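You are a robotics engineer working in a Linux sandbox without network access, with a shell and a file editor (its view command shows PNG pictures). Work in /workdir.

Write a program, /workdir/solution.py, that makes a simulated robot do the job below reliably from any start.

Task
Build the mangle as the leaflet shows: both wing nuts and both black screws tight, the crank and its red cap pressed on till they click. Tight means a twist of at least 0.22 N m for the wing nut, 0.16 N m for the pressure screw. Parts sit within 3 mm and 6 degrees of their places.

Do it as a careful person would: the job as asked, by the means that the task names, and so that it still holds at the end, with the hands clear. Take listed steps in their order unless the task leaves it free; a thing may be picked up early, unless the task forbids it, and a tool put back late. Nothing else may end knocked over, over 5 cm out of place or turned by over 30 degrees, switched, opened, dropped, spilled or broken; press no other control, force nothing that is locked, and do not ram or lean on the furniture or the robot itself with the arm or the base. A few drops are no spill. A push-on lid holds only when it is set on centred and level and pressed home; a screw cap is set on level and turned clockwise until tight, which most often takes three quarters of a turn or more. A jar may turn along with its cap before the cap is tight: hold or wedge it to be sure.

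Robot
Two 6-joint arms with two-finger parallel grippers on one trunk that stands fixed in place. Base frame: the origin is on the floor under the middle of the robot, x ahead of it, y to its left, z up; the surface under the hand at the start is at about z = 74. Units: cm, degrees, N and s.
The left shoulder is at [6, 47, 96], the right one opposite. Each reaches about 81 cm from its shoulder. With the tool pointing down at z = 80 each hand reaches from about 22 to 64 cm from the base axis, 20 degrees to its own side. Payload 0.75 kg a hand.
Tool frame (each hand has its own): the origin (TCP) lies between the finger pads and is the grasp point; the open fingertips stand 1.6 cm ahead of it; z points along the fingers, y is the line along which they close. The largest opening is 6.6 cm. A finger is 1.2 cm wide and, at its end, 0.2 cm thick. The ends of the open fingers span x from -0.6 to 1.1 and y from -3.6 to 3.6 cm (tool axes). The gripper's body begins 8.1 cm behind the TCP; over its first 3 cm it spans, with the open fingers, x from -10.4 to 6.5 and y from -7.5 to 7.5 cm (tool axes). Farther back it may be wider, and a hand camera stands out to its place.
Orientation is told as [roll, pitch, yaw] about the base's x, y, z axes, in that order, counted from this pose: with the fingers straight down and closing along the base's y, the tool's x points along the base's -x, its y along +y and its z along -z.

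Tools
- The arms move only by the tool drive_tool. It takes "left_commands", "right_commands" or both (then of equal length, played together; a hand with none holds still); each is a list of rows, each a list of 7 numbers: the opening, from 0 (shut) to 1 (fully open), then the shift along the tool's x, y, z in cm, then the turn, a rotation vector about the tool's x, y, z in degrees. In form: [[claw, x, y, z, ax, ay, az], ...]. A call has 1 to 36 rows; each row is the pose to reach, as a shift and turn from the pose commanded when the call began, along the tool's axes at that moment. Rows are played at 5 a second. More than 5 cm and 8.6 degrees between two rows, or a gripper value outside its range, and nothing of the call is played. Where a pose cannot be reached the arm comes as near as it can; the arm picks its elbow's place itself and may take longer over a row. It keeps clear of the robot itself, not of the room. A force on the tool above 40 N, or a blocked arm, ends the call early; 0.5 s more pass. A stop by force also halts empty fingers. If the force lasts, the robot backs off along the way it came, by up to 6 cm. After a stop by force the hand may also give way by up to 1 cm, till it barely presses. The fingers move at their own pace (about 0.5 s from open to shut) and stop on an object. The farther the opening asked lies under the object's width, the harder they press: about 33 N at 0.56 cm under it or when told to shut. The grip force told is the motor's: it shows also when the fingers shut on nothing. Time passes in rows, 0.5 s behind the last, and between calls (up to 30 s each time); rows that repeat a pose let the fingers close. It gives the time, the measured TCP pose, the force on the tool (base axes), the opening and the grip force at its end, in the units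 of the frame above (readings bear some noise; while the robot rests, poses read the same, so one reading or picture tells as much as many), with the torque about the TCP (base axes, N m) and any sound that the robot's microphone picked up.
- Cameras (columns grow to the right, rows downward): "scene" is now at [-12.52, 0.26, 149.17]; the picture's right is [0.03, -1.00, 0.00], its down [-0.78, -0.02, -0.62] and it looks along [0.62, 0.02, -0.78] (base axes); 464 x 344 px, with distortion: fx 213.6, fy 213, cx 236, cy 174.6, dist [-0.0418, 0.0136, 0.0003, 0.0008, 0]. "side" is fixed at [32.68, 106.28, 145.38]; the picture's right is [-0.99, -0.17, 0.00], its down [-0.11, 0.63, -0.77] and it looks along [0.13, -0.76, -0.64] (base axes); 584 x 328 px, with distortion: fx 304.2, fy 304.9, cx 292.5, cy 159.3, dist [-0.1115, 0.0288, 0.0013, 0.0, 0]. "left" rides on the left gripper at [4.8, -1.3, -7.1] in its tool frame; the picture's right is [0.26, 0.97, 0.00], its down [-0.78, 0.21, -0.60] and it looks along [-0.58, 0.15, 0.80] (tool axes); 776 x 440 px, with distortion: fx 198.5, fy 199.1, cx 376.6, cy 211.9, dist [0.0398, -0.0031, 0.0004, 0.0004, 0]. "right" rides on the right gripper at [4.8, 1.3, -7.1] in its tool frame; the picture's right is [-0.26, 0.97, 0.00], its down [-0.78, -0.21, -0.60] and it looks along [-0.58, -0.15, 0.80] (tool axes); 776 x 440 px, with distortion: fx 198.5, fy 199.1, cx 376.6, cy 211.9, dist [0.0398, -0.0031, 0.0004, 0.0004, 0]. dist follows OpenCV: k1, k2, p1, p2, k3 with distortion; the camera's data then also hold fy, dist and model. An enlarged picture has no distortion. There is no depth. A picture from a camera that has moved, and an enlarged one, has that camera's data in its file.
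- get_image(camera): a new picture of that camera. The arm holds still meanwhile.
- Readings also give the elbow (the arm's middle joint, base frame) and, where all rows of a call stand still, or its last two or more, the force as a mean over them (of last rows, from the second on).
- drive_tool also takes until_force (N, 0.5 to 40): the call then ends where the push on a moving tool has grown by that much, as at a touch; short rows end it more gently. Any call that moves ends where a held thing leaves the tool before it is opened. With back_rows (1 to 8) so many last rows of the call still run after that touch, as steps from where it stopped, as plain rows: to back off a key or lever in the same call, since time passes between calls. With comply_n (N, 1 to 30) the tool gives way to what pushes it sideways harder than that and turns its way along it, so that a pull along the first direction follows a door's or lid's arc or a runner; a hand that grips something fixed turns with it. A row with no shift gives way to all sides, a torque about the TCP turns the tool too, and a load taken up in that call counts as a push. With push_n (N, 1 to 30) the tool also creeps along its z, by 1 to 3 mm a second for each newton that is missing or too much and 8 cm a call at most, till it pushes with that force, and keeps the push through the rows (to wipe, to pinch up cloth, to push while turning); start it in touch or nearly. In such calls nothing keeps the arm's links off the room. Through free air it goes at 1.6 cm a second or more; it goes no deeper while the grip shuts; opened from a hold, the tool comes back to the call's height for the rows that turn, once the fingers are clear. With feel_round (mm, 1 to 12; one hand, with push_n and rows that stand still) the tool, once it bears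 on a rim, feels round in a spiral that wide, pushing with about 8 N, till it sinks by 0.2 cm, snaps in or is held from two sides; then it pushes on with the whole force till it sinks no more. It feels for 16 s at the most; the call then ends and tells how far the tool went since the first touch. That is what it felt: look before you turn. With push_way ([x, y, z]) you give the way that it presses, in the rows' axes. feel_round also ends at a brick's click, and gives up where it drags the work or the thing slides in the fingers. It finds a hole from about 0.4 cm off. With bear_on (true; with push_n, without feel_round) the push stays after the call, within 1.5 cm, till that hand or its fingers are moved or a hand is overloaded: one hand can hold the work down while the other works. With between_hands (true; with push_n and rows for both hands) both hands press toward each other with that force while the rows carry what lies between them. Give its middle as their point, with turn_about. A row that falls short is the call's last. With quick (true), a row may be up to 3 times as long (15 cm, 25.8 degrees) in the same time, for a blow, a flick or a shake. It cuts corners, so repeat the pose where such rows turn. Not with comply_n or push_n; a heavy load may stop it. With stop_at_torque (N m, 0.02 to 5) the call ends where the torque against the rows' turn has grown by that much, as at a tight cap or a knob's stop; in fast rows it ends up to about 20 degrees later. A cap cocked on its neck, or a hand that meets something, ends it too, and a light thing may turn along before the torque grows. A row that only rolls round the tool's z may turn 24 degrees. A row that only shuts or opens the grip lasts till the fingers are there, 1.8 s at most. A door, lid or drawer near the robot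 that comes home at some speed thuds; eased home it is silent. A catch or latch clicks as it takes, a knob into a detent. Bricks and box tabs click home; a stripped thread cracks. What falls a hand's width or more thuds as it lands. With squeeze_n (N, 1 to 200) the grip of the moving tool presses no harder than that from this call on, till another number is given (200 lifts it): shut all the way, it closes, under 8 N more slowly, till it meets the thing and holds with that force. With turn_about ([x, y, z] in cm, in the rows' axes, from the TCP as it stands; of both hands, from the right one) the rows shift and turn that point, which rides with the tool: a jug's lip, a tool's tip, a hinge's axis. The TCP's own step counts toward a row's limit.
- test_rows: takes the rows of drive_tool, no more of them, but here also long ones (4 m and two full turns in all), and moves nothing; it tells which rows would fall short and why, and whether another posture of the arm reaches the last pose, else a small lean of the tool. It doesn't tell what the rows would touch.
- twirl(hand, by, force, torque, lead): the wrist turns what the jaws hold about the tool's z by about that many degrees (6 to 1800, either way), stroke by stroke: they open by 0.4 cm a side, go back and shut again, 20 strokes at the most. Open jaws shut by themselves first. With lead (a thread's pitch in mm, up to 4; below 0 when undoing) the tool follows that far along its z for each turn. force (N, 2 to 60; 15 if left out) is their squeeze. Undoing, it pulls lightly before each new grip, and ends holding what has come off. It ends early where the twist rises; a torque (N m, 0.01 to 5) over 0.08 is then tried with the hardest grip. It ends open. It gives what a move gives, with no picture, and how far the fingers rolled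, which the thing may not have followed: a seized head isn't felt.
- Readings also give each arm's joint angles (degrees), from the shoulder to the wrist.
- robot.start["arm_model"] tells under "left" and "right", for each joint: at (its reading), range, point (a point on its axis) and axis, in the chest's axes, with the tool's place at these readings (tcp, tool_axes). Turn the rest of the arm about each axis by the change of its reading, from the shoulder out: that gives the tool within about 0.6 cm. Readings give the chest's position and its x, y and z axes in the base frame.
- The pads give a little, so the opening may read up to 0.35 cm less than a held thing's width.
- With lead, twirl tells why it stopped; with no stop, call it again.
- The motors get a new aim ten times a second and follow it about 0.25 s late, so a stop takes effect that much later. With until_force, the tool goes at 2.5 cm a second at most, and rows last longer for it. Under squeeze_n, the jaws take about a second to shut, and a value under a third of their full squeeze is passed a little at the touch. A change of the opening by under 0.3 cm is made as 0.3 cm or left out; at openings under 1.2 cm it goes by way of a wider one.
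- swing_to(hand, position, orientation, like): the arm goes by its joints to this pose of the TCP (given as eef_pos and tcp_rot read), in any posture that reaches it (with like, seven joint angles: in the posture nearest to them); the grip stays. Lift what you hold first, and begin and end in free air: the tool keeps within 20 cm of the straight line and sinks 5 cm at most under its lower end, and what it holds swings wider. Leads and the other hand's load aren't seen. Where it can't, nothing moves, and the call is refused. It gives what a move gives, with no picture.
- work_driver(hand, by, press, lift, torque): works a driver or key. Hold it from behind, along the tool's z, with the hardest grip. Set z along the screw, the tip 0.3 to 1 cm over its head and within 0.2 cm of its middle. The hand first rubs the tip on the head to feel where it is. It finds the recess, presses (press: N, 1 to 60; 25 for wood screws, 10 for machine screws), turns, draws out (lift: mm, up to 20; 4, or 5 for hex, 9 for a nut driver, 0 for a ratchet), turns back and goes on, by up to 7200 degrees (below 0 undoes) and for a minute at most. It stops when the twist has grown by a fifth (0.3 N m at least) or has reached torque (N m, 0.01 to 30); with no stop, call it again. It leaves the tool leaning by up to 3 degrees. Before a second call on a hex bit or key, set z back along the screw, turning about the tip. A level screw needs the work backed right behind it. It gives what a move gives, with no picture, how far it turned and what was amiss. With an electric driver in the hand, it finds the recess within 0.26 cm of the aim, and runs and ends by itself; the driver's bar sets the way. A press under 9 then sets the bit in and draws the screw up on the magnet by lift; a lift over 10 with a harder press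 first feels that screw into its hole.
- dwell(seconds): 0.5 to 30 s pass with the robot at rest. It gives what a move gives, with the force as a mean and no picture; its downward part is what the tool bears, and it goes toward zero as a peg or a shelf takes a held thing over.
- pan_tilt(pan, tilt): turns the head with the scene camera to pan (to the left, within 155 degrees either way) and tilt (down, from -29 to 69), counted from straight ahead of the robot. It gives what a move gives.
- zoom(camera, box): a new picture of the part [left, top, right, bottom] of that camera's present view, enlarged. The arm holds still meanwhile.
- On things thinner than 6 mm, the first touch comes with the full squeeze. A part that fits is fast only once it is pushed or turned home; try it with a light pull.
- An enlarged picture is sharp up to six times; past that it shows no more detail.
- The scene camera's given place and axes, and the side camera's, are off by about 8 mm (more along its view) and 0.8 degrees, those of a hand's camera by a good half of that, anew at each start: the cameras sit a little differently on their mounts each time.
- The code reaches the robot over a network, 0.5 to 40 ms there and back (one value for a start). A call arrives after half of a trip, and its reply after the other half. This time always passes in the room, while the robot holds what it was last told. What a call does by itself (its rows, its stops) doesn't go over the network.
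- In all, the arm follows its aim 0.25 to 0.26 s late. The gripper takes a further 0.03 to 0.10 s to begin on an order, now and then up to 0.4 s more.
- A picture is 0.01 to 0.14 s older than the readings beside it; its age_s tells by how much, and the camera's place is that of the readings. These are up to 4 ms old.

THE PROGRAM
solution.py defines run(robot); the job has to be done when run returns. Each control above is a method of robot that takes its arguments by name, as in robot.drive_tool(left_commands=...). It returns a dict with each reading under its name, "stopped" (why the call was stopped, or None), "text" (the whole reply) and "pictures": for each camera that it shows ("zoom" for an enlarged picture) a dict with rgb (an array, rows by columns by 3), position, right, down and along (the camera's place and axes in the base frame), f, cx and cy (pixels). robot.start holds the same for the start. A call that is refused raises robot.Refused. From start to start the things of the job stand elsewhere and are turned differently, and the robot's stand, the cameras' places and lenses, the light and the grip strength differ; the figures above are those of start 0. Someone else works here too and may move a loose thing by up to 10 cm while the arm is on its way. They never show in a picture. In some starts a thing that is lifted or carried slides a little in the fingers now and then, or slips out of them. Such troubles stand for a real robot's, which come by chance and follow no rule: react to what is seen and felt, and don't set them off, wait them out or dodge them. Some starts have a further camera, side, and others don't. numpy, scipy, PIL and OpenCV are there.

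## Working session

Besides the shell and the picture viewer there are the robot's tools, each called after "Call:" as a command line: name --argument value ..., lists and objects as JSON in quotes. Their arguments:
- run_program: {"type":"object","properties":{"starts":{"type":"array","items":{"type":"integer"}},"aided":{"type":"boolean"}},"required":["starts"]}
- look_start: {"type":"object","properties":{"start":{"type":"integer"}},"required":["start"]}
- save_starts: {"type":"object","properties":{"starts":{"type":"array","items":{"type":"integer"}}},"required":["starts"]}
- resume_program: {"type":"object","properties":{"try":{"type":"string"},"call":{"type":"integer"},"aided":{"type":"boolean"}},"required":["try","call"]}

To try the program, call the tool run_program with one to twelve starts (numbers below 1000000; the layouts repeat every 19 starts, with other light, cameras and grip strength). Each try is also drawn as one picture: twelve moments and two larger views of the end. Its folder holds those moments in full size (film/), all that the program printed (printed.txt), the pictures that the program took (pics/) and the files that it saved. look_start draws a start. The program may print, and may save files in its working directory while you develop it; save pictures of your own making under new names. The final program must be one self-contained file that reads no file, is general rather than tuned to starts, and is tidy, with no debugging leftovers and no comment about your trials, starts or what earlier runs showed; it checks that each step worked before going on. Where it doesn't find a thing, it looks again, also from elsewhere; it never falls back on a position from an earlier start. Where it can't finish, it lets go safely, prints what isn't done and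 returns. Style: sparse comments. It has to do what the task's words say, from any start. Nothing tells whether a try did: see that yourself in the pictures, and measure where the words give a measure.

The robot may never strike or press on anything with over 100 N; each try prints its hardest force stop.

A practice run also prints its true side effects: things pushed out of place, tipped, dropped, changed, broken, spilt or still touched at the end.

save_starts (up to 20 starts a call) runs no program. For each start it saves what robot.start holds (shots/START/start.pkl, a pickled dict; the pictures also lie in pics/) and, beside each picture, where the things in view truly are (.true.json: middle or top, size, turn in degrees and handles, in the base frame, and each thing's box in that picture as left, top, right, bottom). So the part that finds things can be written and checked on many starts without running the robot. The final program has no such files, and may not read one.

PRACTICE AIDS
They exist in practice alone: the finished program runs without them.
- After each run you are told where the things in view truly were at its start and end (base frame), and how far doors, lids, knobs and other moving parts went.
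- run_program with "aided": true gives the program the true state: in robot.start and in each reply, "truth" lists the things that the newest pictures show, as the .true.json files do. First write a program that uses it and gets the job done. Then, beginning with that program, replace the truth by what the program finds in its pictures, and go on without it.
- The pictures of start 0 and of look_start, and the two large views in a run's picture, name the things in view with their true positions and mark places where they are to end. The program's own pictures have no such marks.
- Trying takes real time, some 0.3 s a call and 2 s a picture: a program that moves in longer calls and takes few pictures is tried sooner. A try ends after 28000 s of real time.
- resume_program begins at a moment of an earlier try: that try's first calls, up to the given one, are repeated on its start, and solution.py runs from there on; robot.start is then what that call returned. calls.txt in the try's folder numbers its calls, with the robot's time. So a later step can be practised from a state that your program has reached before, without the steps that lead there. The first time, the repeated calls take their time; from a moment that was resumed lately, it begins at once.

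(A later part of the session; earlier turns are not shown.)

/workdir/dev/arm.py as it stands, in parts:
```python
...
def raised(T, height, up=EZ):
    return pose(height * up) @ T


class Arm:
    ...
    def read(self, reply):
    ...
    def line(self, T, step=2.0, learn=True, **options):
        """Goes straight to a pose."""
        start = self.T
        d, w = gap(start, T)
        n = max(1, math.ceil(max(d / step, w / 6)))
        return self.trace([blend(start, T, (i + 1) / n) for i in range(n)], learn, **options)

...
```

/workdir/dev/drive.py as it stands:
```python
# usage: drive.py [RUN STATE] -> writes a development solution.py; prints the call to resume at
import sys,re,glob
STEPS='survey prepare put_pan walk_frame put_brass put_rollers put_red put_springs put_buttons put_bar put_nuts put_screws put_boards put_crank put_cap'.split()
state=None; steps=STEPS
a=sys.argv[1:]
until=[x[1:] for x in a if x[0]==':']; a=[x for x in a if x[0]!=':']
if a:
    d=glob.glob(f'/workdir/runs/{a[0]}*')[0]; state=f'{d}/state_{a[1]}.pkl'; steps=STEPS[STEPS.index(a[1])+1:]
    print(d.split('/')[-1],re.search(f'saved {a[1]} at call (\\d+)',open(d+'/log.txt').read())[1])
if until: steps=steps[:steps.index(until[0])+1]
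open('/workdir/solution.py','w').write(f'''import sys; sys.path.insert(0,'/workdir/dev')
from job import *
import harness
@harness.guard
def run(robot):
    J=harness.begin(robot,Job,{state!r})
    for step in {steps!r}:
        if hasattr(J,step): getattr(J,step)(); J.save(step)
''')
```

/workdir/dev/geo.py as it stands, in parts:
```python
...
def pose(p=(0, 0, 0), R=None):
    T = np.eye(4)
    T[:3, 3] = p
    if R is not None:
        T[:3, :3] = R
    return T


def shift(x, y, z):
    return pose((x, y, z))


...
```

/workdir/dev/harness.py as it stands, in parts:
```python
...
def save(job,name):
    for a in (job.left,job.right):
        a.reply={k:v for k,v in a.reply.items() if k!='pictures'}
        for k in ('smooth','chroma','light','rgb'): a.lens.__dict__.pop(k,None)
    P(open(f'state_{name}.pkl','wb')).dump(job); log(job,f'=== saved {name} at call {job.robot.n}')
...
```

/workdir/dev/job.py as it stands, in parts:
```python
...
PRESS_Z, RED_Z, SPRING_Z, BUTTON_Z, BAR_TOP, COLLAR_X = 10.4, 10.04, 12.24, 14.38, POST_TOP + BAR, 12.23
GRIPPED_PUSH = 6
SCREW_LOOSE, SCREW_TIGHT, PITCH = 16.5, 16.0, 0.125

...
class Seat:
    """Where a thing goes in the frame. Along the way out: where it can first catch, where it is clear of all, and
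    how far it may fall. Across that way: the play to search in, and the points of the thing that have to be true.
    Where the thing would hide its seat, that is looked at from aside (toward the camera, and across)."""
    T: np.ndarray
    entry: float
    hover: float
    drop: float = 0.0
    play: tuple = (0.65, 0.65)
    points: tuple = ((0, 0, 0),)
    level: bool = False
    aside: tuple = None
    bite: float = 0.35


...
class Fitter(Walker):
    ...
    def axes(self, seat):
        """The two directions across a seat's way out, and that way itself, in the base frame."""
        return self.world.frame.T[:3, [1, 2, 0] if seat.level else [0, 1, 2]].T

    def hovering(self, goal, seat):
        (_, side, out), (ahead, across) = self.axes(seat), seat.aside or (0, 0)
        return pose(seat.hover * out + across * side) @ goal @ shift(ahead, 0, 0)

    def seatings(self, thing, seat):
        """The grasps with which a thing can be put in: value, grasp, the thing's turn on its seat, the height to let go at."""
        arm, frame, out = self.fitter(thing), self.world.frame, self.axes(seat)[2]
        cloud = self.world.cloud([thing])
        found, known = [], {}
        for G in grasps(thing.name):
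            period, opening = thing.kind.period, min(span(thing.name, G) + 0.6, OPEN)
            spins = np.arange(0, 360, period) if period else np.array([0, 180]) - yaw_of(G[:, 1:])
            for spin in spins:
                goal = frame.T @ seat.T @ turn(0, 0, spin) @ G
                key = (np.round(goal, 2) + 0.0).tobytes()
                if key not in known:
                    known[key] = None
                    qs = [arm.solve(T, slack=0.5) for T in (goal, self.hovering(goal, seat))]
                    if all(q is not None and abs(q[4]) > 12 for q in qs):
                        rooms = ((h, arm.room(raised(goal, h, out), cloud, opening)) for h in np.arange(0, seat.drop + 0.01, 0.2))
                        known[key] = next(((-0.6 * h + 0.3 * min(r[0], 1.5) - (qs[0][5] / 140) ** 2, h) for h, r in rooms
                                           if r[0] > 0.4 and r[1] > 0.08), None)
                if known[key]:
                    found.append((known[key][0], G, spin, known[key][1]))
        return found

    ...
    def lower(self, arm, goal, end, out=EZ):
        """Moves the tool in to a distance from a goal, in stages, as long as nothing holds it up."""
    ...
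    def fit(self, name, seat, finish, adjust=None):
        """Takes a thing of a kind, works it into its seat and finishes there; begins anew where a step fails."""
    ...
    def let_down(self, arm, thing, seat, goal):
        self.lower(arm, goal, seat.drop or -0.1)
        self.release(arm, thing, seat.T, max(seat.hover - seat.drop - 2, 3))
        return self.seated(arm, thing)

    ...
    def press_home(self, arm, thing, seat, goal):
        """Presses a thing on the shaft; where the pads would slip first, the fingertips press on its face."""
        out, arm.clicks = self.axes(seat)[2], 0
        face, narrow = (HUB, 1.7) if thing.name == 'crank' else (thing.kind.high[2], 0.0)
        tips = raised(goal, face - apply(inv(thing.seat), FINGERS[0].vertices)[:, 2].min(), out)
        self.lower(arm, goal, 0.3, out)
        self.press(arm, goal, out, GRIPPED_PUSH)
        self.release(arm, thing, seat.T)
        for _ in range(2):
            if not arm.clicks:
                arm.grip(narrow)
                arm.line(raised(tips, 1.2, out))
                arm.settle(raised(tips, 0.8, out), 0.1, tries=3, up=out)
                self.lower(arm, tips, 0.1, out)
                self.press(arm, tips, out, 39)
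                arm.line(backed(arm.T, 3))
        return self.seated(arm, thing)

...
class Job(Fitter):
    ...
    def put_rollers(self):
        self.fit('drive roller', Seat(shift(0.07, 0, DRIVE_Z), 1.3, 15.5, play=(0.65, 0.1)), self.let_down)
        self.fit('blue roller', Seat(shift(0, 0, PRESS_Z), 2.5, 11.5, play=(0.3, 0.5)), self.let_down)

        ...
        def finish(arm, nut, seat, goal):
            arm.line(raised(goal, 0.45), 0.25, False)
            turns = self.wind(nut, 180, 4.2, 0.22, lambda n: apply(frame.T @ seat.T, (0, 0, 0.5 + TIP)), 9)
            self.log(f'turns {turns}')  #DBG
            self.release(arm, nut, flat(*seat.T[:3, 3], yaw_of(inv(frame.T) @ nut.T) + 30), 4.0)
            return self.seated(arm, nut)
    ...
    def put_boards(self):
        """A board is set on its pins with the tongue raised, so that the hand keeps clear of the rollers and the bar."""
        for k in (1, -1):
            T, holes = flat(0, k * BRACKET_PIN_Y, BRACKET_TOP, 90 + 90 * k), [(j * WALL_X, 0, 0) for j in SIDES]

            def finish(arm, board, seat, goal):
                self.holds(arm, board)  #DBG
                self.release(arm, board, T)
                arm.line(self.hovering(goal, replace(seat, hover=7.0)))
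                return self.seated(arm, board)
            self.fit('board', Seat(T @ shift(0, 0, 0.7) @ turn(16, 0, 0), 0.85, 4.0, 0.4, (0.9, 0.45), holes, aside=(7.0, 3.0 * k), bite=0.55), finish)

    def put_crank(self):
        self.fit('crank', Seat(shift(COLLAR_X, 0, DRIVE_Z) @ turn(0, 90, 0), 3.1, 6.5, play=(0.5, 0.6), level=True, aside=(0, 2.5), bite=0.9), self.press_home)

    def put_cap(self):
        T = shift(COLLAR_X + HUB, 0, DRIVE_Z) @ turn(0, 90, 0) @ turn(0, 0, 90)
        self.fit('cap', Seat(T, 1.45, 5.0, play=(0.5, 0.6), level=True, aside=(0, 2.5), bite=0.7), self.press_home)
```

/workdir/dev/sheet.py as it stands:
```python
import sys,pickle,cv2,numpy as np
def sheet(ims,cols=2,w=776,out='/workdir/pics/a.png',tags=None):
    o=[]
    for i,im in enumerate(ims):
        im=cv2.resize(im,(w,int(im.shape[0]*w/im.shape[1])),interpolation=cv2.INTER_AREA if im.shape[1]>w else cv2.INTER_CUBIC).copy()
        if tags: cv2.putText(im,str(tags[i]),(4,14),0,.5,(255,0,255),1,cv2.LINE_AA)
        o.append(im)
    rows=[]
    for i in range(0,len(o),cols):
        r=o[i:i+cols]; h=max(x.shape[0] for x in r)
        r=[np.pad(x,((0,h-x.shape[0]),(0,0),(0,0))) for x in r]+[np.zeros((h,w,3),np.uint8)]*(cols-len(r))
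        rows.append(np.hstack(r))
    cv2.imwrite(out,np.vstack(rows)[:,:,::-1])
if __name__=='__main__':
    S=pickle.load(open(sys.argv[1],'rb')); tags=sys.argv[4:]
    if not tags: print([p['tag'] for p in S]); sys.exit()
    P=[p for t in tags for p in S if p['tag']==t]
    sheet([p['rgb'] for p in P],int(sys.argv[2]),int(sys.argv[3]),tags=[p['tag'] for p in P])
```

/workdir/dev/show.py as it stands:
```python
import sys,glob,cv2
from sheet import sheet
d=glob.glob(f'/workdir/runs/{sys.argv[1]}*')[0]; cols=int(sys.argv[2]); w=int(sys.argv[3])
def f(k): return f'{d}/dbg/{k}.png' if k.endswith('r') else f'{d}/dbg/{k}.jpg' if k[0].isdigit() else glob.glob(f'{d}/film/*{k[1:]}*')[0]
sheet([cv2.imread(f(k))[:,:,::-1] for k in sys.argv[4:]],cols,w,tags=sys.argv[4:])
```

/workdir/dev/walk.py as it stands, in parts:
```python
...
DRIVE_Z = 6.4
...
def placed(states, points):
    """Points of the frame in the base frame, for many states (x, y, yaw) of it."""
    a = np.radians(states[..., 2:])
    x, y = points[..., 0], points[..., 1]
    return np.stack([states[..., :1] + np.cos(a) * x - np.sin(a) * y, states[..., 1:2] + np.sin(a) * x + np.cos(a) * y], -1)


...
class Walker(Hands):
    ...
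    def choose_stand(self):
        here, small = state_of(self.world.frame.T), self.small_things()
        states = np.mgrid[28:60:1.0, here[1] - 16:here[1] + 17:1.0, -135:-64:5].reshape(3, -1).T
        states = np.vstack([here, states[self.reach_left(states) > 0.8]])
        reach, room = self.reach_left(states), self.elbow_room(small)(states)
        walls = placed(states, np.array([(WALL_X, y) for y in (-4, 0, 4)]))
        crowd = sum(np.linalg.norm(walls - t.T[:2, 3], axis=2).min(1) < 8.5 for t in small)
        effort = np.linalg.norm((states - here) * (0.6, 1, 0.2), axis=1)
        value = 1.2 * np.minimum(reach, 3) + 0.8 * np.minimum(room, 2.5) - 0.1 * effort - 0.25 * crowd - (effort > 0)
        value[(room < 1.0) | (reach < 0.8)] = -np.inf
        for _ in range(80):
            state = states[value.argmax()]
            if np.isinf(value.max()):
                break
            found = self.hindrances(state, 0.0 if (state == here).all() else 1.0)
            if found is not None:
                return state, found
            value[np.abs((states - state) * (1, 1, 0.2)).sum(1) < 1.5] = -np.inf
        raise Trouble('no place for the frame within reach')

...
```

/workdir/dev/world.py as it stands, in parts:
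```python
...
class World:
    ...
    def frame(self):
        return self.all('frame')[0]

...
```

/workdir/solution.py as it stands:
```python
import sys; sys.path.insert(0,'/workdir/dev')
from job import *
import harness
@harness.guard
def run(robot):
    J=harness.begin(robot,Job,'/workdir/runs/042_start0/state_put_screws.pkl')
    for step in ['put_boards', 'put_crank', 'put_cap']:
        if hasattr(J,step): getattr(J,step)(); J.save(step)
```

```bash
cd /workdir/dev; ./lg 047 | cut -c1-170
```

```text
[818 1151s] fetch board lean 0 height 0.2
[821 1157s] spot board 0.91 edges 0.90 <1>
[826 1163s] take board left miss [-0.07 0.14 0.02 -0.19 -0.02 0.15] opening 5.72 settle [0.15, 0.07]
[829 1169s] locate 0.44 n 251 fix [0. 0. 0. 0. 0. 0.] <2>
[829 1169s] holds board 0.74 [0. 0.01 0.02 -0.17 -0.11 -0.08] 0.75 [0.1 -0. 0.02 -0.48 -0.37 -0.06] <3>
[832 1172s] holds board 0.87 [0. 0. 0. -0.11 0.58 -0.34] 0.88 [0.06 -0. 0. -0.22 0.48 -0.36] <4>
[836 1175s] settle [0.27, 0.29, 0.12, 0.22, 0.16]
[836 1175s] truth feed board off [-0.1 0.02 0.03] yaw 89.0 tilt 16
[837 1176s] feed -0.30 [0.07 -0.03 -0.28] 0.3 f [0.3 0.4 -0.1]
[838 1177s] feed -0.68 [0.04 -0.01 -0.65] 0.2 f [0.99 0.81 2.7 ]
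[838 1177s] truth feed board off [-0.08 0.03 0.03] yaw 90.0 tilt 16
[839 1177s] holds board 0.83 [0. -0. 0. -0.02 0.25 -0.05] 0.83 [0.01 -0.01 0. -0.06 0.24 -0.05] <5>
[844 1181s] locate 0.44 n 461 fix [0. -0.09 0.03 -0.07 -0.2 -0.05] <6>
[845 1181s] inspect board 0.72 n 526 off [-0.06 -0.03 0.01] [0.58 -0.1 0.13] <7>
[845 1181s] truth feed board off [0.02 0.03 0.02] yaw 90.0 tilt 0
[845 1181s] fetch board lean 0 height 0.2
[847 1186s] spot board 0.92 edges 0.90 <8>
[853 1192s] take board left miss [-0.23 0.04 -0.14 -0.29 -0.12 -0.22] opening 5.72 settle [0.18, 0.14, 0.06]
[856 1199s] locate 0.54 n 267 fix [0. 0. 0. 0. 0. 0.] <9>
[856 1199s] holds board 0.53 [0. 0.01 0.06 0.14 -0.39 -0.04] 0.54 [0.12 0. 0.06 0.14 -0.73 0.04] <10>
[859 1201s] holds board 0.69 [0. -0. 0.02 -0.09 3.88 -0.9 ] 0.71 [0.18 -0.01 -0.01 -0.18 3.73 -0.92] <11>
[863 1204s] settle [0.65, 0.19, 0.26, 0.19, 0.13]
[863 1204s] truth feed board off [0.03 0.04 0.01] yaw -90.0 tilt 15
[864 1206s] feed -0.30 [0.06 -0.03 -0.2 ] 0.5 f [0.5 0.2 0.7]
[865 1207s] feed -0.60 [0.05 0.04 -0.5 ] 0.2 f [-0.11 0.8 0.5 ]
[866 1208s] feed -0.90 [0.05 0.08 -0.68] 0.2 f [-1.09 -0.81 7.7 ]
[866 1208s] truth feed board off [-0.01 0. 0.06] yaw -90.0 tilt 16
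[867 1208s] holds board 0.66 [0. -0.01 0.01 0.02 -0.12 -0.06] 0.66 [0.09 -0.01 -0. -0.01 -0.3 -0.04] <12>
[872 1212s] locate 0.48 n 472 fix [0.06 0.05 0.03 0.06 -0.03 0.04] <13>
[873 1212s] inspect board 0.77 n 523 off [0.1 0.02 -0.04] [0.95 -0.06 -0.08] <14>
[873 1212s] truth feed board off [-0.06 -0.01 0.04] yaw -90.0 tilt 0
[873 1212s] === saved put_boards at call 873
[873 1212s] shift crank by right to [32. -22.] 60 lean 0
[876 1219s] spot crank 0.74 edges 0.66 <15>
[881 1224s] take crank right miss [0.05 -0.04 0.01 0.11 0.36 0.23] opening 2.32 settle [0.15, 0.1, 0.1]
[884 1227s] holds crank 0.61 [0.01 0.02 0. 0.08 -0.39 -0.54] 0.62 [-0. 0.01 0.04 0.08 -1.01 -0.71] <16>
[888 1232s] fetch crank lean 30 height 0.0
[890 1239s] spot crank 0.68 edges 0.62 <17>
[894 1244s] take crank right miss [0.15 -0.11 0.04 0.31 0.16 -0.07] opening 2.32 settle [0.17, 0.09]
[897 1252s] locate 0.57 n 372 fix [0.06 0.05 0.08 -0.22 -0.1 -0.02] <18>
[898 1252s] holds crank 0.54 [-0. -0. 0.07 -0.23 0.17 0.17] 0.56 [-0.05 -0.02 0.14 -0.07 1.14 0.45] <19>
[899 1252s] shaft 0.00 n 0 [15.02 -0.02 6.34] <20>
[902 1254s] holds crank 0.52 [-0.02 -0. 0.04 -0.01 0.25 0.03] 0.55 [-0.06 -0. 0.07 0.38 1.46 0.3 ] <21>
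[903 1255s] settle [0.19, 0.03]
[904 1256s] feed -0.30 [-0.01 -0.06 -0.28] 0.2 f [-2.18 1.2 2.32]
[905 1257s] feed -0.68 [0.03 -0.06 -0.63] 0.2 f [-2.28 0.3 2.02]
[906 1258s] feed -1.03 [-0.01 -0.08 -0.89] 0.2 f [-2.48 0.3 2.62]
[907 1259s] feed -1.29 [-0.01 -0.11 -1.18] 0.2 f [-0.88 0. 2.81]
[908 1260s] lower 1.11 [0.07 0.02 -0.14] f [-2.2 -3.5 0.4]
[909 1261s] lower 0.30 [0.12 -0. -0.14] f [-2.7 -2.4 0.8]
[910 1263s] push 6 [0.31 -0.01 -0.12] 0.2 f [7.41 -1.74 0.5 ]
[918 1270s] lower 0.10 [0.43 0.27 -0.32] f [-3.7 -8.6 2.4]
[919 1272s] push 6 [0.51 0.24 -0.36] 0.5 f [9.11 -0.93 1.4 ]
[920 1274s] push 9 [0.26 -0.1 -0.29] 0.4 f [10.5 -0.32 0.3 ]
[921 1275s] push 12 [0.22 0.02 -0.3 ] 0.2 f [16.81 -0.67 0.6 ]
 [922] drive_tool stopped=None heard=snap
[922 1277s] push 15 [0.13 0.01 -0.24] 0.4 f [19.11 -1.85 1. ]
[925 1279s] locate 0.63 n 317 fix [-0.06 0.02 -0.01 0.18 0.15 0.09] <22>
[926 1279s] inspect crank 0.59 n 451 off [0.11 -0.07 0.05] [-0.38 -0.09 -0.18] <23>
[926 1279s] === saved put_crank at call 926
[926 1279s] fetch cap lean 30 height 0.0
[928 1285s] spot cap 0.79 edges 0.70 <24>
[934 1290s] take cap right miss [0.14 -0.1 -0.03 0.11 0.07 0.43] opening 2.08 settle [0.31, 0.14, 0.11]
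[937 1297s] locate 0.55 n 380 fix [-0.01 0.01 0.02 -0.15 -0.07 -0.06] <25>
[938 1297s] holds cap 0.69 [0.08 0.02 0.04 -0.16 0.19 -0.04] 0.69 [0.09 0.02 0.05 -0.21 -0.19 0.01] <26>
[939 1297s] shaft 0.50 n 48 [15.04 -0.12 6.45] <27>
[942 1299s] holds cap 0.73 [0. 0. -0.01 -0.1 -0.02 -0.07] 0.73 [0.02 0. -0.03 -0.16 -0.25 -0.14] <28>
[943 1300s] settle [0.24, 0.03]
[944 1301s] feed -0.30 [0.11 -0.05 -0.2 ] 0.3 f [-2.87 0.9 4.12]
[945 1302s] feed -0.60 [0.08 -0.06 -0.46] 0.2 f [-2.37 0.2 3.92]
[946 1303s] feed -0.86 [0.05 -0.06 -0.78] 0.2 f [-1.17 1.4 4.21]
[947 1304s] lower 0.30 [0.19 0.12 -0.13] f [-3.5 -8.8 3. ]
[948 1306s] push 6 [0.46 0.17 -0.12] 0.3 f [12.11 -1.01 1.5 ]
[957 1314s] lower 0.10 [0.38 0.37 -0.27] f [-2.5 -6.4 0.8]
[958 1316s] push 6 [0.45 0.44 -0.17] 0.6 f [8.7 0.47 0.2 ]
[959 1317s] push 9 [0.42 0.34 -0.12] 0.3 f [11.3 -0.31 0.9 ]
 [960] drive_tool stopped=None heard=snap
[960 1319s] push 12 [0.35 0.3 -0.06] 0.3 f [14.21 -0.69 0.3 ]
[963 1321s] locate 0.67 n 218 fix [-0. -0. 0. -0. 0. 0.] <29>
[964 1321s] inspect cap 0.88 n 76 off [0.39 0.08 0.01] [-0.27 1.35 1.01] <30>
[964 1321s] === saved put_cap at call 964
```

```bash
cd /workdir/dev; python show.py 047 3 520 2 7 20 23 27 30
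```

```text
(no output)
```

View /workdir/pics/a.png

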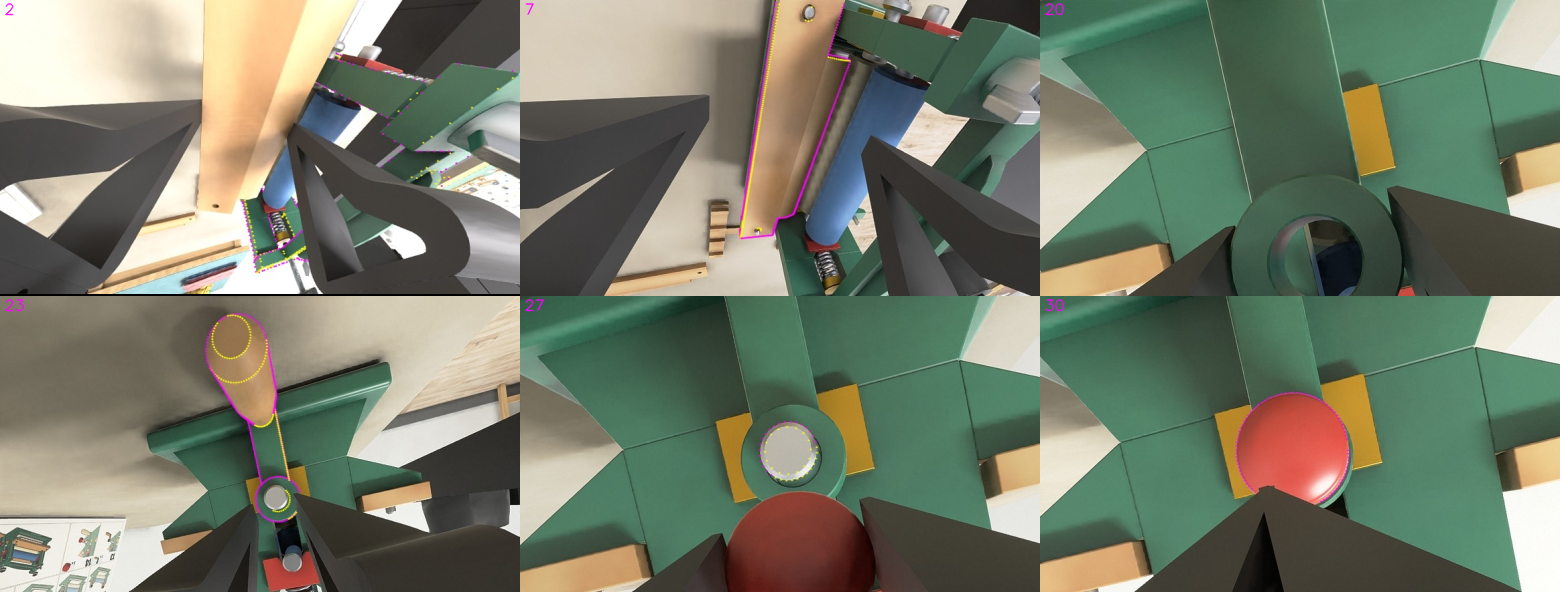

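```bash
cd /workdir; ls runs/047_start0/film | tail -4; ls runs/047_start0/pics | tail -3
```

```text
08_1277s.png
09_1277s.png
10_1321s.png
11_1321s.png
995_zoom.png
997_zoom.json
997_zoom.png
```

```bash
cd /workdir; python -c "
from PIL import Image
im=Image.open('runs/047_start0/film.png'); print(im.size)
w,h=im.size
im.crop((0,int(h*0.55),w,h)).save('pics/a.png')"
```

```text
(1280, 1000)
```

View /workdir/pics/a.png

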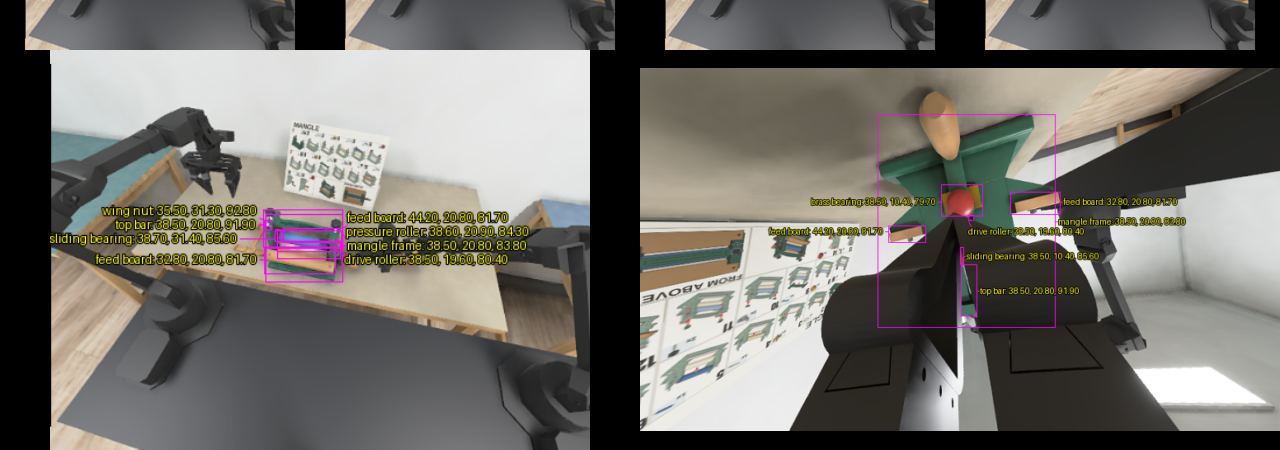

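```bash
cd /workdir/dev; cat > ed.py <<'E'
def sub(f,a,b,n=1):
    s=open(f).read(); assert s.count(a)>=1,(f,a); open(f,'w').write(s.replace(a,b) if n==0 else s.replace(a,b,n))
def cut(f,a,b,new):
    s=open(f).read(); i=s.index(a); j=s.index(b,i+1) if b else len(s); open(f,'w').write(s[:i]+new+s[j:])
E
python - <<'E'
from ed import *
sub('job.py',"GRIPPED_PUSH = 6\n","")
sub('job.py',"out, GRIPPED_PUSH)","out, 18)")
sub('job.py',"(toward the camera, and across)","(toward the camera, and in the frame's axes)")
cut('job.py',"        (_, side, out), (ahead, across)","\n    def seatings","""        ahead, *offset = seat.aside or (0, 0, 0, 0)
        return pose(seat.hover * self.axes(seat)[2] + self.world.frame.T[:3, :3] @ offset) @ goal @ shift(ahead, 0, 0)
""")
sub('job.py',"aside=(7.0, 3.0 * k)","aside=(7, 0, 3 * k, 0)")
sub('job.py',"aside=(0, 2.5), bite=0.9","aside=(0, 0, 2, 1.5), bite=0.9")
sub('job.py',"aside=(0, 2.5), bite=0.7","aside=(0, 0, 0, 2.5), bite=0.7")
sub('job.py',"""        self.fit('drive roller', Seat(shift(0.07, 0, DRIVE_Z), 1.3, 15.5, play=(0.65, 0.1)), self.let_down)
""","""        def finish(arm, roller, seat, goal):
            \"\"\"The drive roller is left at the stop against which the crank will press it.\"\"\"
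            self.lower(arm, goal, 0.1)
            back = pose(-0.3 * self.axes(seat)[0])
            return self.let_down(arm, roller, replace(seat, T=shift(-0.3, 0, 0) @ seat.T), back @ goal)
        self.fit('drive roller', Seat(shift(0.07, 0, DRIVE_Z), 1.3, 15.5, play=(0.65, 0.1)), finish)
""")
sub('walk.py',"""        value = 1.2 * np.minimum(reach, 3) + 0.8 * np.minimum(room, 2.5) - 0.1 * effort - 0.25 * crowd - (effort > 0)
""","""        lever = np.abs(np.cross(placed(states, EX[None])[:, 0] - states[:, :2], states[:, :2] - self.right.chain.base[:2]))
        value = (1.2 * np.minimum(reach, 3) + 0.8 * np.minimum(room, 2.5) - 0.1 * effort - 0.25 * crowd - (effort > 0)
                 - 0.3 * np.maximum(lever - 32, 0))
""")
sub('walk.py',"""np.abs(np.cross(placed(states, EX[None])[:, 0] - states[:, :2], states[:, :2] - self.right.chain.base[:2]))""","""np.abs(((placed(states, EY[None])[:, 0] - states[:, :2]) * (states[:, :2] - self.right.chain.base[:2])).sum(1))""")
E
sed -n '/def lower/,/def release/p' job.py; python drive.py; cat lg
```

```text
    def lower(self, arm, goal, end, out=EZ):
        """Moves the tool in to a distance from a goal, in stages, as long as nothing holds it up."""
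        start = self.height(arm, goal, out)
        for height in np.linspace(start, end, math.ceil(max(start - end, 0) / 1.5) + 1)[1:]:
            arm.line(raised(goal, height, out), 0.4, False)
            self.log(f'  lower {height:.2f} {self.world.frame.T[:3, :3].T @ (arm.T - raised(goal, height, out))[:3, 3]} f {arm.force}')  #DBG
            if self.height(arm, goal, out) > height + 0.6:
                break

    def release(self, arm, thing, T, lift=None):
#!/bin/bash
# lg RUNPREFIX [from-pattern] : log without traceback noise
f=$(ls -d /workdir/runs/$1*|head -1)/log.txt
if [ -n "$2" ]; then sed -n "/$2/,\$p" $f; else cat $f; fi | grep -v "^    \|calibrate\|^$\|^During\|^Traceback" | sed 's/  File "\/workdir\/dev\//  /; s/\[ */[/g; s/  */ /g' | cut -c1-170
```

```bash
cd /workdir/dev; python - <<'E'
from ed import *
cut('job.py',"            back = pose(-0.3 * self.axes(seat)[0])","        self.fit('drive roller'","""            goal = pose(-0.3 * self.axes(seat)[0]) @ goal
            arm.line(raised(goal, 0.1), 0.15, False)
            return self.let_down(arm, roller, replace(seat, T=shift(-0.3, 0, 0) @ seat.T), goal)
""")
E
python -c "import job"
```

```text
(no output)
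```

Call:
run_program --starts '[1,2]'

```text
start 1: the program ran to its end; ended at 304 s after 216 calls; force stops 0; side effects: none; picture: runs/048_start1/film.png
truly, at the start (base frame, cm): mangle frame middle [51.3, 21.1, 83.8], turned -93.0 degrees; drip pan middle [65.6, -12.3, 75.0], turned -124.0 degrees; drive roller middle [45.9, 40.3, 76.8], turned -84.0 degrees; pressure roller middle [43.6, 47.7, 76.8], turned -84.0 degrees; top bar middle [34.0, 16.7, 75.3], turned -85.0 degrees; brass bearing middle [33.5, 1.3, 75.1], turned -85.0 degrees; sliding bearing middle [40.9, -0.4, 75.7], turned -86.0 degrees; coil spring middle [51.8, -9.8, 75.4], turned -121.0 degrees; spring button middle [35.8, -12.4, 74.7], turned -83.0 degrees; feed board middle [50.3, 57.5, 74.5], turned 0.0 degrees; brass bearing middle [29.9, -7.1, 75.1], turned -91.0 degrees; sliding bearing middle [40.0, -4.5, 75.7], turned -90.0 degrees; coil spring middle [36.3, -18.1, 75.4], turned -85.0 degrees; spring button middle [34.9, -5.6, 74.7], turned -84.0 degrees; feed board middle [45.7, 69.2, 74.5], turned -20.0 degrees; wing nut middle [47.4, 1.4, 75.0], turned -27.0 degrees
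truly, at the end (base frame, cm): mangle frame middle [42.0, 19.6, 83.8], turned -102.0 degrees; drip pan middle [42.1, 19.7, 76.6], turned -102.0 degrees; drive roller middle [45.9, 40.3, 76.8], turned -84.0 degrees; pressure roller middle [43.6, 47.7, 76.8], turned -84.0 degrees; top bar middle [41.4, 80.2, 75.3], turned 0.0 degrees; brass bearing middle [44.2, 29.8, 79.7], turned -102.0 degrees; sliding bearing middle [40.9, -0.4, 75.7], turned -86.0 degrees; coil spring middle [51.8, -9.8, 75.4], turned -121.0 degrees; spring button middle [35.8, -12.4, 74.7], turned -83.0 degrees; feed board middle [50.3, 57.5, 74.5], turned 0.0 degrees; brass bearing middle [30.9, -1.1, 75.1], turned -60.0 degrees; sliding bearing middle [40.0, -4.5, 75.7], turned -90.0 degrees; coil spring middle [36.3, -18.1, 75.4], turned -85.0 degrees; spring button middle [34.9, -5.6, 74.7], turned -84.0 degrees; feed board middle [45.7, 69.2, 74.5], turned -20.0 degrees; wing nut middle [47.4, 1.4, 75.0], turned -27.0 degrees
7, in persist
    raise Trouble(f'could not {what} the {thing.name}')
world.Trouble: could not put in the brass bearing

real 274

start 2: the program ran to its end; ended at 949 s after 691 calls; force stops 0; side effects: none; picture: runs/048_start2/film.png
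truly, at the start (base frame, cm): mangle frame middle [54.2, 19.7, 83.8], turned -95.0 degrees; drip pan middle [58.3, -17.4, 75.0], turned -108.0 degrees; drive roller middle [51.4, 39.5, 76.8], turned -87.0 degrees; pressure roller middle [49.5, 47.0, 76.8], turned -87.0 degrees; top bar middle [34.8, 21.9, 75.3], turned -94.0 degrees; brass bearing middle [33.0, 2.3, 75.1], turned -70.0 degrees; sliding bearing middle [40.5, 4.4, 75.7], turned -73.0 degrees; coil spring middle [46.2, -8.6, 75.4], turned -117.0 degrees; spring button middle [35.5, -10.3, 74.7], turned -107.0 degrees; feed board middle [50.1, 56.7, 74.5], turned 3.0 degrees; brass bearing middle [33.7, -4.3, 75.1], turned -116.0 degrees; sliding bearing middle [40.4, -3.9, 75.7], turned -87.0 degrees; coil spring middle [29.9, -16.8, 75.4], turned -74.0 degrees; spring button middle [30.9, -11.5, 74.7], turned -112.0 degrees; feed board middle [54.0, 67.3, 74.5], turned -12.0 degrees; wing nut middle [48.6, 2.3, 75.0], turned -22.0 degrees
truly, at the end (base frame, cm): mangle frame middle [41.9, 20.0, 83.8], turned -107.0 degrees; drip pan middle [42.0, 20.1, 76.6], turned -107.0 degrees; drive roller middle [41.5, 18.8, 80.4], turned 163.0 degrees; pressure roller middle [41.8, 19.8, 84.3], turned 163.0 degrees; top bar middle [41.8, 20.5, 94.9], turned -107.0 degrees; brass bearing middle [45.0, 30.1, 79.7], turned 73.0 degrees; sliding bearing middle [45.0, 30.0, 85.6], turned -107.0 degrees; coil spring middle [39.0, 10.0, 87.5], turned -69.0 degrees; spring button middle [39.2, 9.9, 89.0], turned -65.0 degrees; feed board middle [50.1, 56.7, 74.5], turned 3.0 degrees; brass bearing middle [38.8, 10.1, 79.7], turned 73.0 degrees; sliding bearing middle [38.8, 10.0, 85.6], turned -107.0 degrees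; coil spring middle [45.0, 30.0, 87.5], turned -31.0 degrees; spring button middle [45.0, 30.0, 89.0], turned -32.0 degrees; feed board middle [54.0, 67.3, 74.5], turned -12.0 degrees; wing nut middle [42.0, 31.0, 95.8], turned 68.0 degrees
"/workdir/dev/hands.py", line 479, in recover
    raise Trouble(f'lost the {thing.name}')
world.Trouble: lost the frame

real 1105
```

```bash
cd /workdir/dev; ./lg 048_start1 | grep -v "lower\|feed\|  settle" | cut -c1-150 | tail -62
```

```text
[126 192s] relaxed [-0.98 -0.91 -0.01] f [-1.9 4.8 5.1] 1.49
[129 194s] locate 0.47 n 804 fix [0.1 -0.08 -0.14 0.25 -0.19 -0.16] <23>
[129 194s] frame [44.37 20.6 -101.13] off the guess [-0.24 1.45 0.92]
[129 194s] walk [44.37 20.6 -101.13] reach 2.2 goal [42. 19.5 -105. ] 3.4
[132 197s] locate 0.45 n 996 fix [0.04 0.03 -0.15 0.33 -0.25 -0.12] <24>
[135 200s] tow grip 1.39 to [41.96 19.34 -104.05]
[136 202s] towed [-1.59 -1.47 0.37] f [14.6 -3.3 -13.3] 1.45
[137 203s] towed [-0.85 -1.76 0.33] f [15.4 5.1 -13.1] 1.55
[138 204s] towed [-0.44 -1.09 0.19] f [11. 14.4 -15.7] 1.58
[141 207s] relaxed [0.1 0.45 0.01] f [-7.2 8.4 13.2] 1.49
[144 209s] locate 0.47 n 831 fix [-0.01 -0.03 0.05 0.1 -0.23 -0.1 ] <25>
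[144 209s] frame [41.99 19.37 -102.03] off the guess [-0.5 0.01 2.02]
[144 209s] walk [41.99 19.37 -102.03] reach 3.1 goal [42. 19.5 -105. ] 3.4
[144 209s] === saved walk_frame at call 144
[144 209s] fetch brass bearing lean 0 height 5.2
[146 213s] spot brass bearing 0.49 edges 0.38 <26>
[150 218s] take brass bearing left miss [-0.1 -0.16 -0.05 0.1 -0.15 0.1 ] opening 2.31 settle [0.11, 0.1]
[153 222s] locate 0.44 n 991 fix [0.09 -0.05 0.05 -0.16 -0.34 -0.09] <27>
[154 222s] holds brass bearing 0.34 [0.08 0.02 0.01 -0.3 -0.7 -0.38] 0.40 [0.14 0.01 -0.03 -0.54 -2.45 -0.46] <28>
[156 224s] locate 0.44 n 1002 fix [-0.01 -0.01 0. -0.01 0.01 0.02] <29>
[157 224s] holds brass bearing 0.38 [0.02 0. 0. -0.23 -0.68 -0.13] 0.41 [0.06 -0. -0.02 -0.31 -2.21 -0.02] <30>
[158 225s] settle [0.28, 0.07]
[169 236s] locate 0.45 n 1126 fix [0.02 -0.02 0.06 -0.04 -0.04 -0.05] <31>
[170 236s] inspect brass bearing 0.48 n 206 off [-0.05 0.12 -0.18] [-1.05 1.95 0.19] <32>
[170 236s] fetch brass bearing lean 12 height 3.8
[172 241s] spot brass bearing 0.57 edges 0.45 <33>
[176 246s] take brass bearing left miss [0.28 0.21 0.42 -0.42 0.3 0.28] opening 2.28 settle [0.2, 0.08]
[179 250s] locate 0.49 n 1138 fix [0.15 -0.06 -0.03 -0.16 -0.37 -0.25] <34>
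[180 250s] holds brass bearing 0.06 [0.12 -0.06 -0.03 -0.17 -0.31 -0.13] 0.40 [-0.29 0. -0.55 -1.17 -1.23 -0.15] <35>
[182 253s] holds brass bearing 0.47 [-0.01 0. -0.01 0.03 0.33 -0.01] 0.51 [-0.03 0.01 -0.03 0.41 1.53 -0.11] <36>
[186 257s] fetch brass bearing lean 0 height 4.4
[188 264s] spot brass bearing 0.33 edges 0.27 <37>
[188 264s] recover brass bearing near [30.94 -1.49 74. ]
[191 268s] search brass bearing 0.56 [30.93 -1.47 74. ] [0. 0. 1.]
[192 268s] search brass bearing 0.66 [30.95 -1.49 74. ] [0. -0. 1.] <38>
[192 268s] fetch brass bearing lean 0 height 4.4
[194 272s] spot brass bearing 0.33 edges 0.27 <39>
[194 272s] recover brass bearing near [30.95 -1.49 74. ]
[197 277s] search brass bearing 0.57 [30.94 -1.48 74. ] [0. 0. 1.]
[198 277s] search brass bearing 0.66 [30.93 -1.5 74. ] [0. -0. 1.] <40>
[198 277s] fetch brass bearing lean 0 height 4.4
[200 281s] spot brass bearing 0.33 edges 0.26 <41>
[200 281s] recover brass bearing near [30.93 -1.5 74. ]
[203 286s] search brass bearing 0.56 [30.94 -1.51 74. ] [0. 0. 1.]
[204 286s] search brass bearing 0.66 [30.93 -1.52 74. ] [0. -0. 1.] <42>
[204 286s] fetch brass bearing lean 0 height 4.4
[206 290s] spot brass bearing 0.32 edges 0.26 <43>
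[206 290s] recover brass bearing near [30.93 -1.52 74. ]
[209 294s] search brass bearing 0.57 [30.93 -1.48 74. ] [0. 0. 1.]
[210 294s] search brass bearing 0.65 [30.95 -1.5 74. ] [-0. 0. 1.] <44>
[210 294s] fetch brass bearing lean 0 height 4.4
[212 299s] spot brass bearing 0.32 edges 0.26 <45>
[212 299s] recover brass bearing near [30.95 -1.5 74. ]
[215 303s] search brass bearing 0.56 [30.95 -1.49 74. ] [0. 0. 1.]
[216 303s] search brass bearing 0.67 [30.94 -1.5 74. ] [-0. -0. 1.] <46>
 harness.py", line 62, in run
 File "solution.py", line 8, in run
 job.py", line 333, in put_brass
 job.py", line 330, in put_pair
 job.py", line 200, in fit
 hands.py", line 437, in persist
world.Trouble: could not put in the brass bearing
```

```bash
cd /workdir/dev; python show.py 048_start1 3 520 26 28 33 35 37 38
```

```text
(no output)
```

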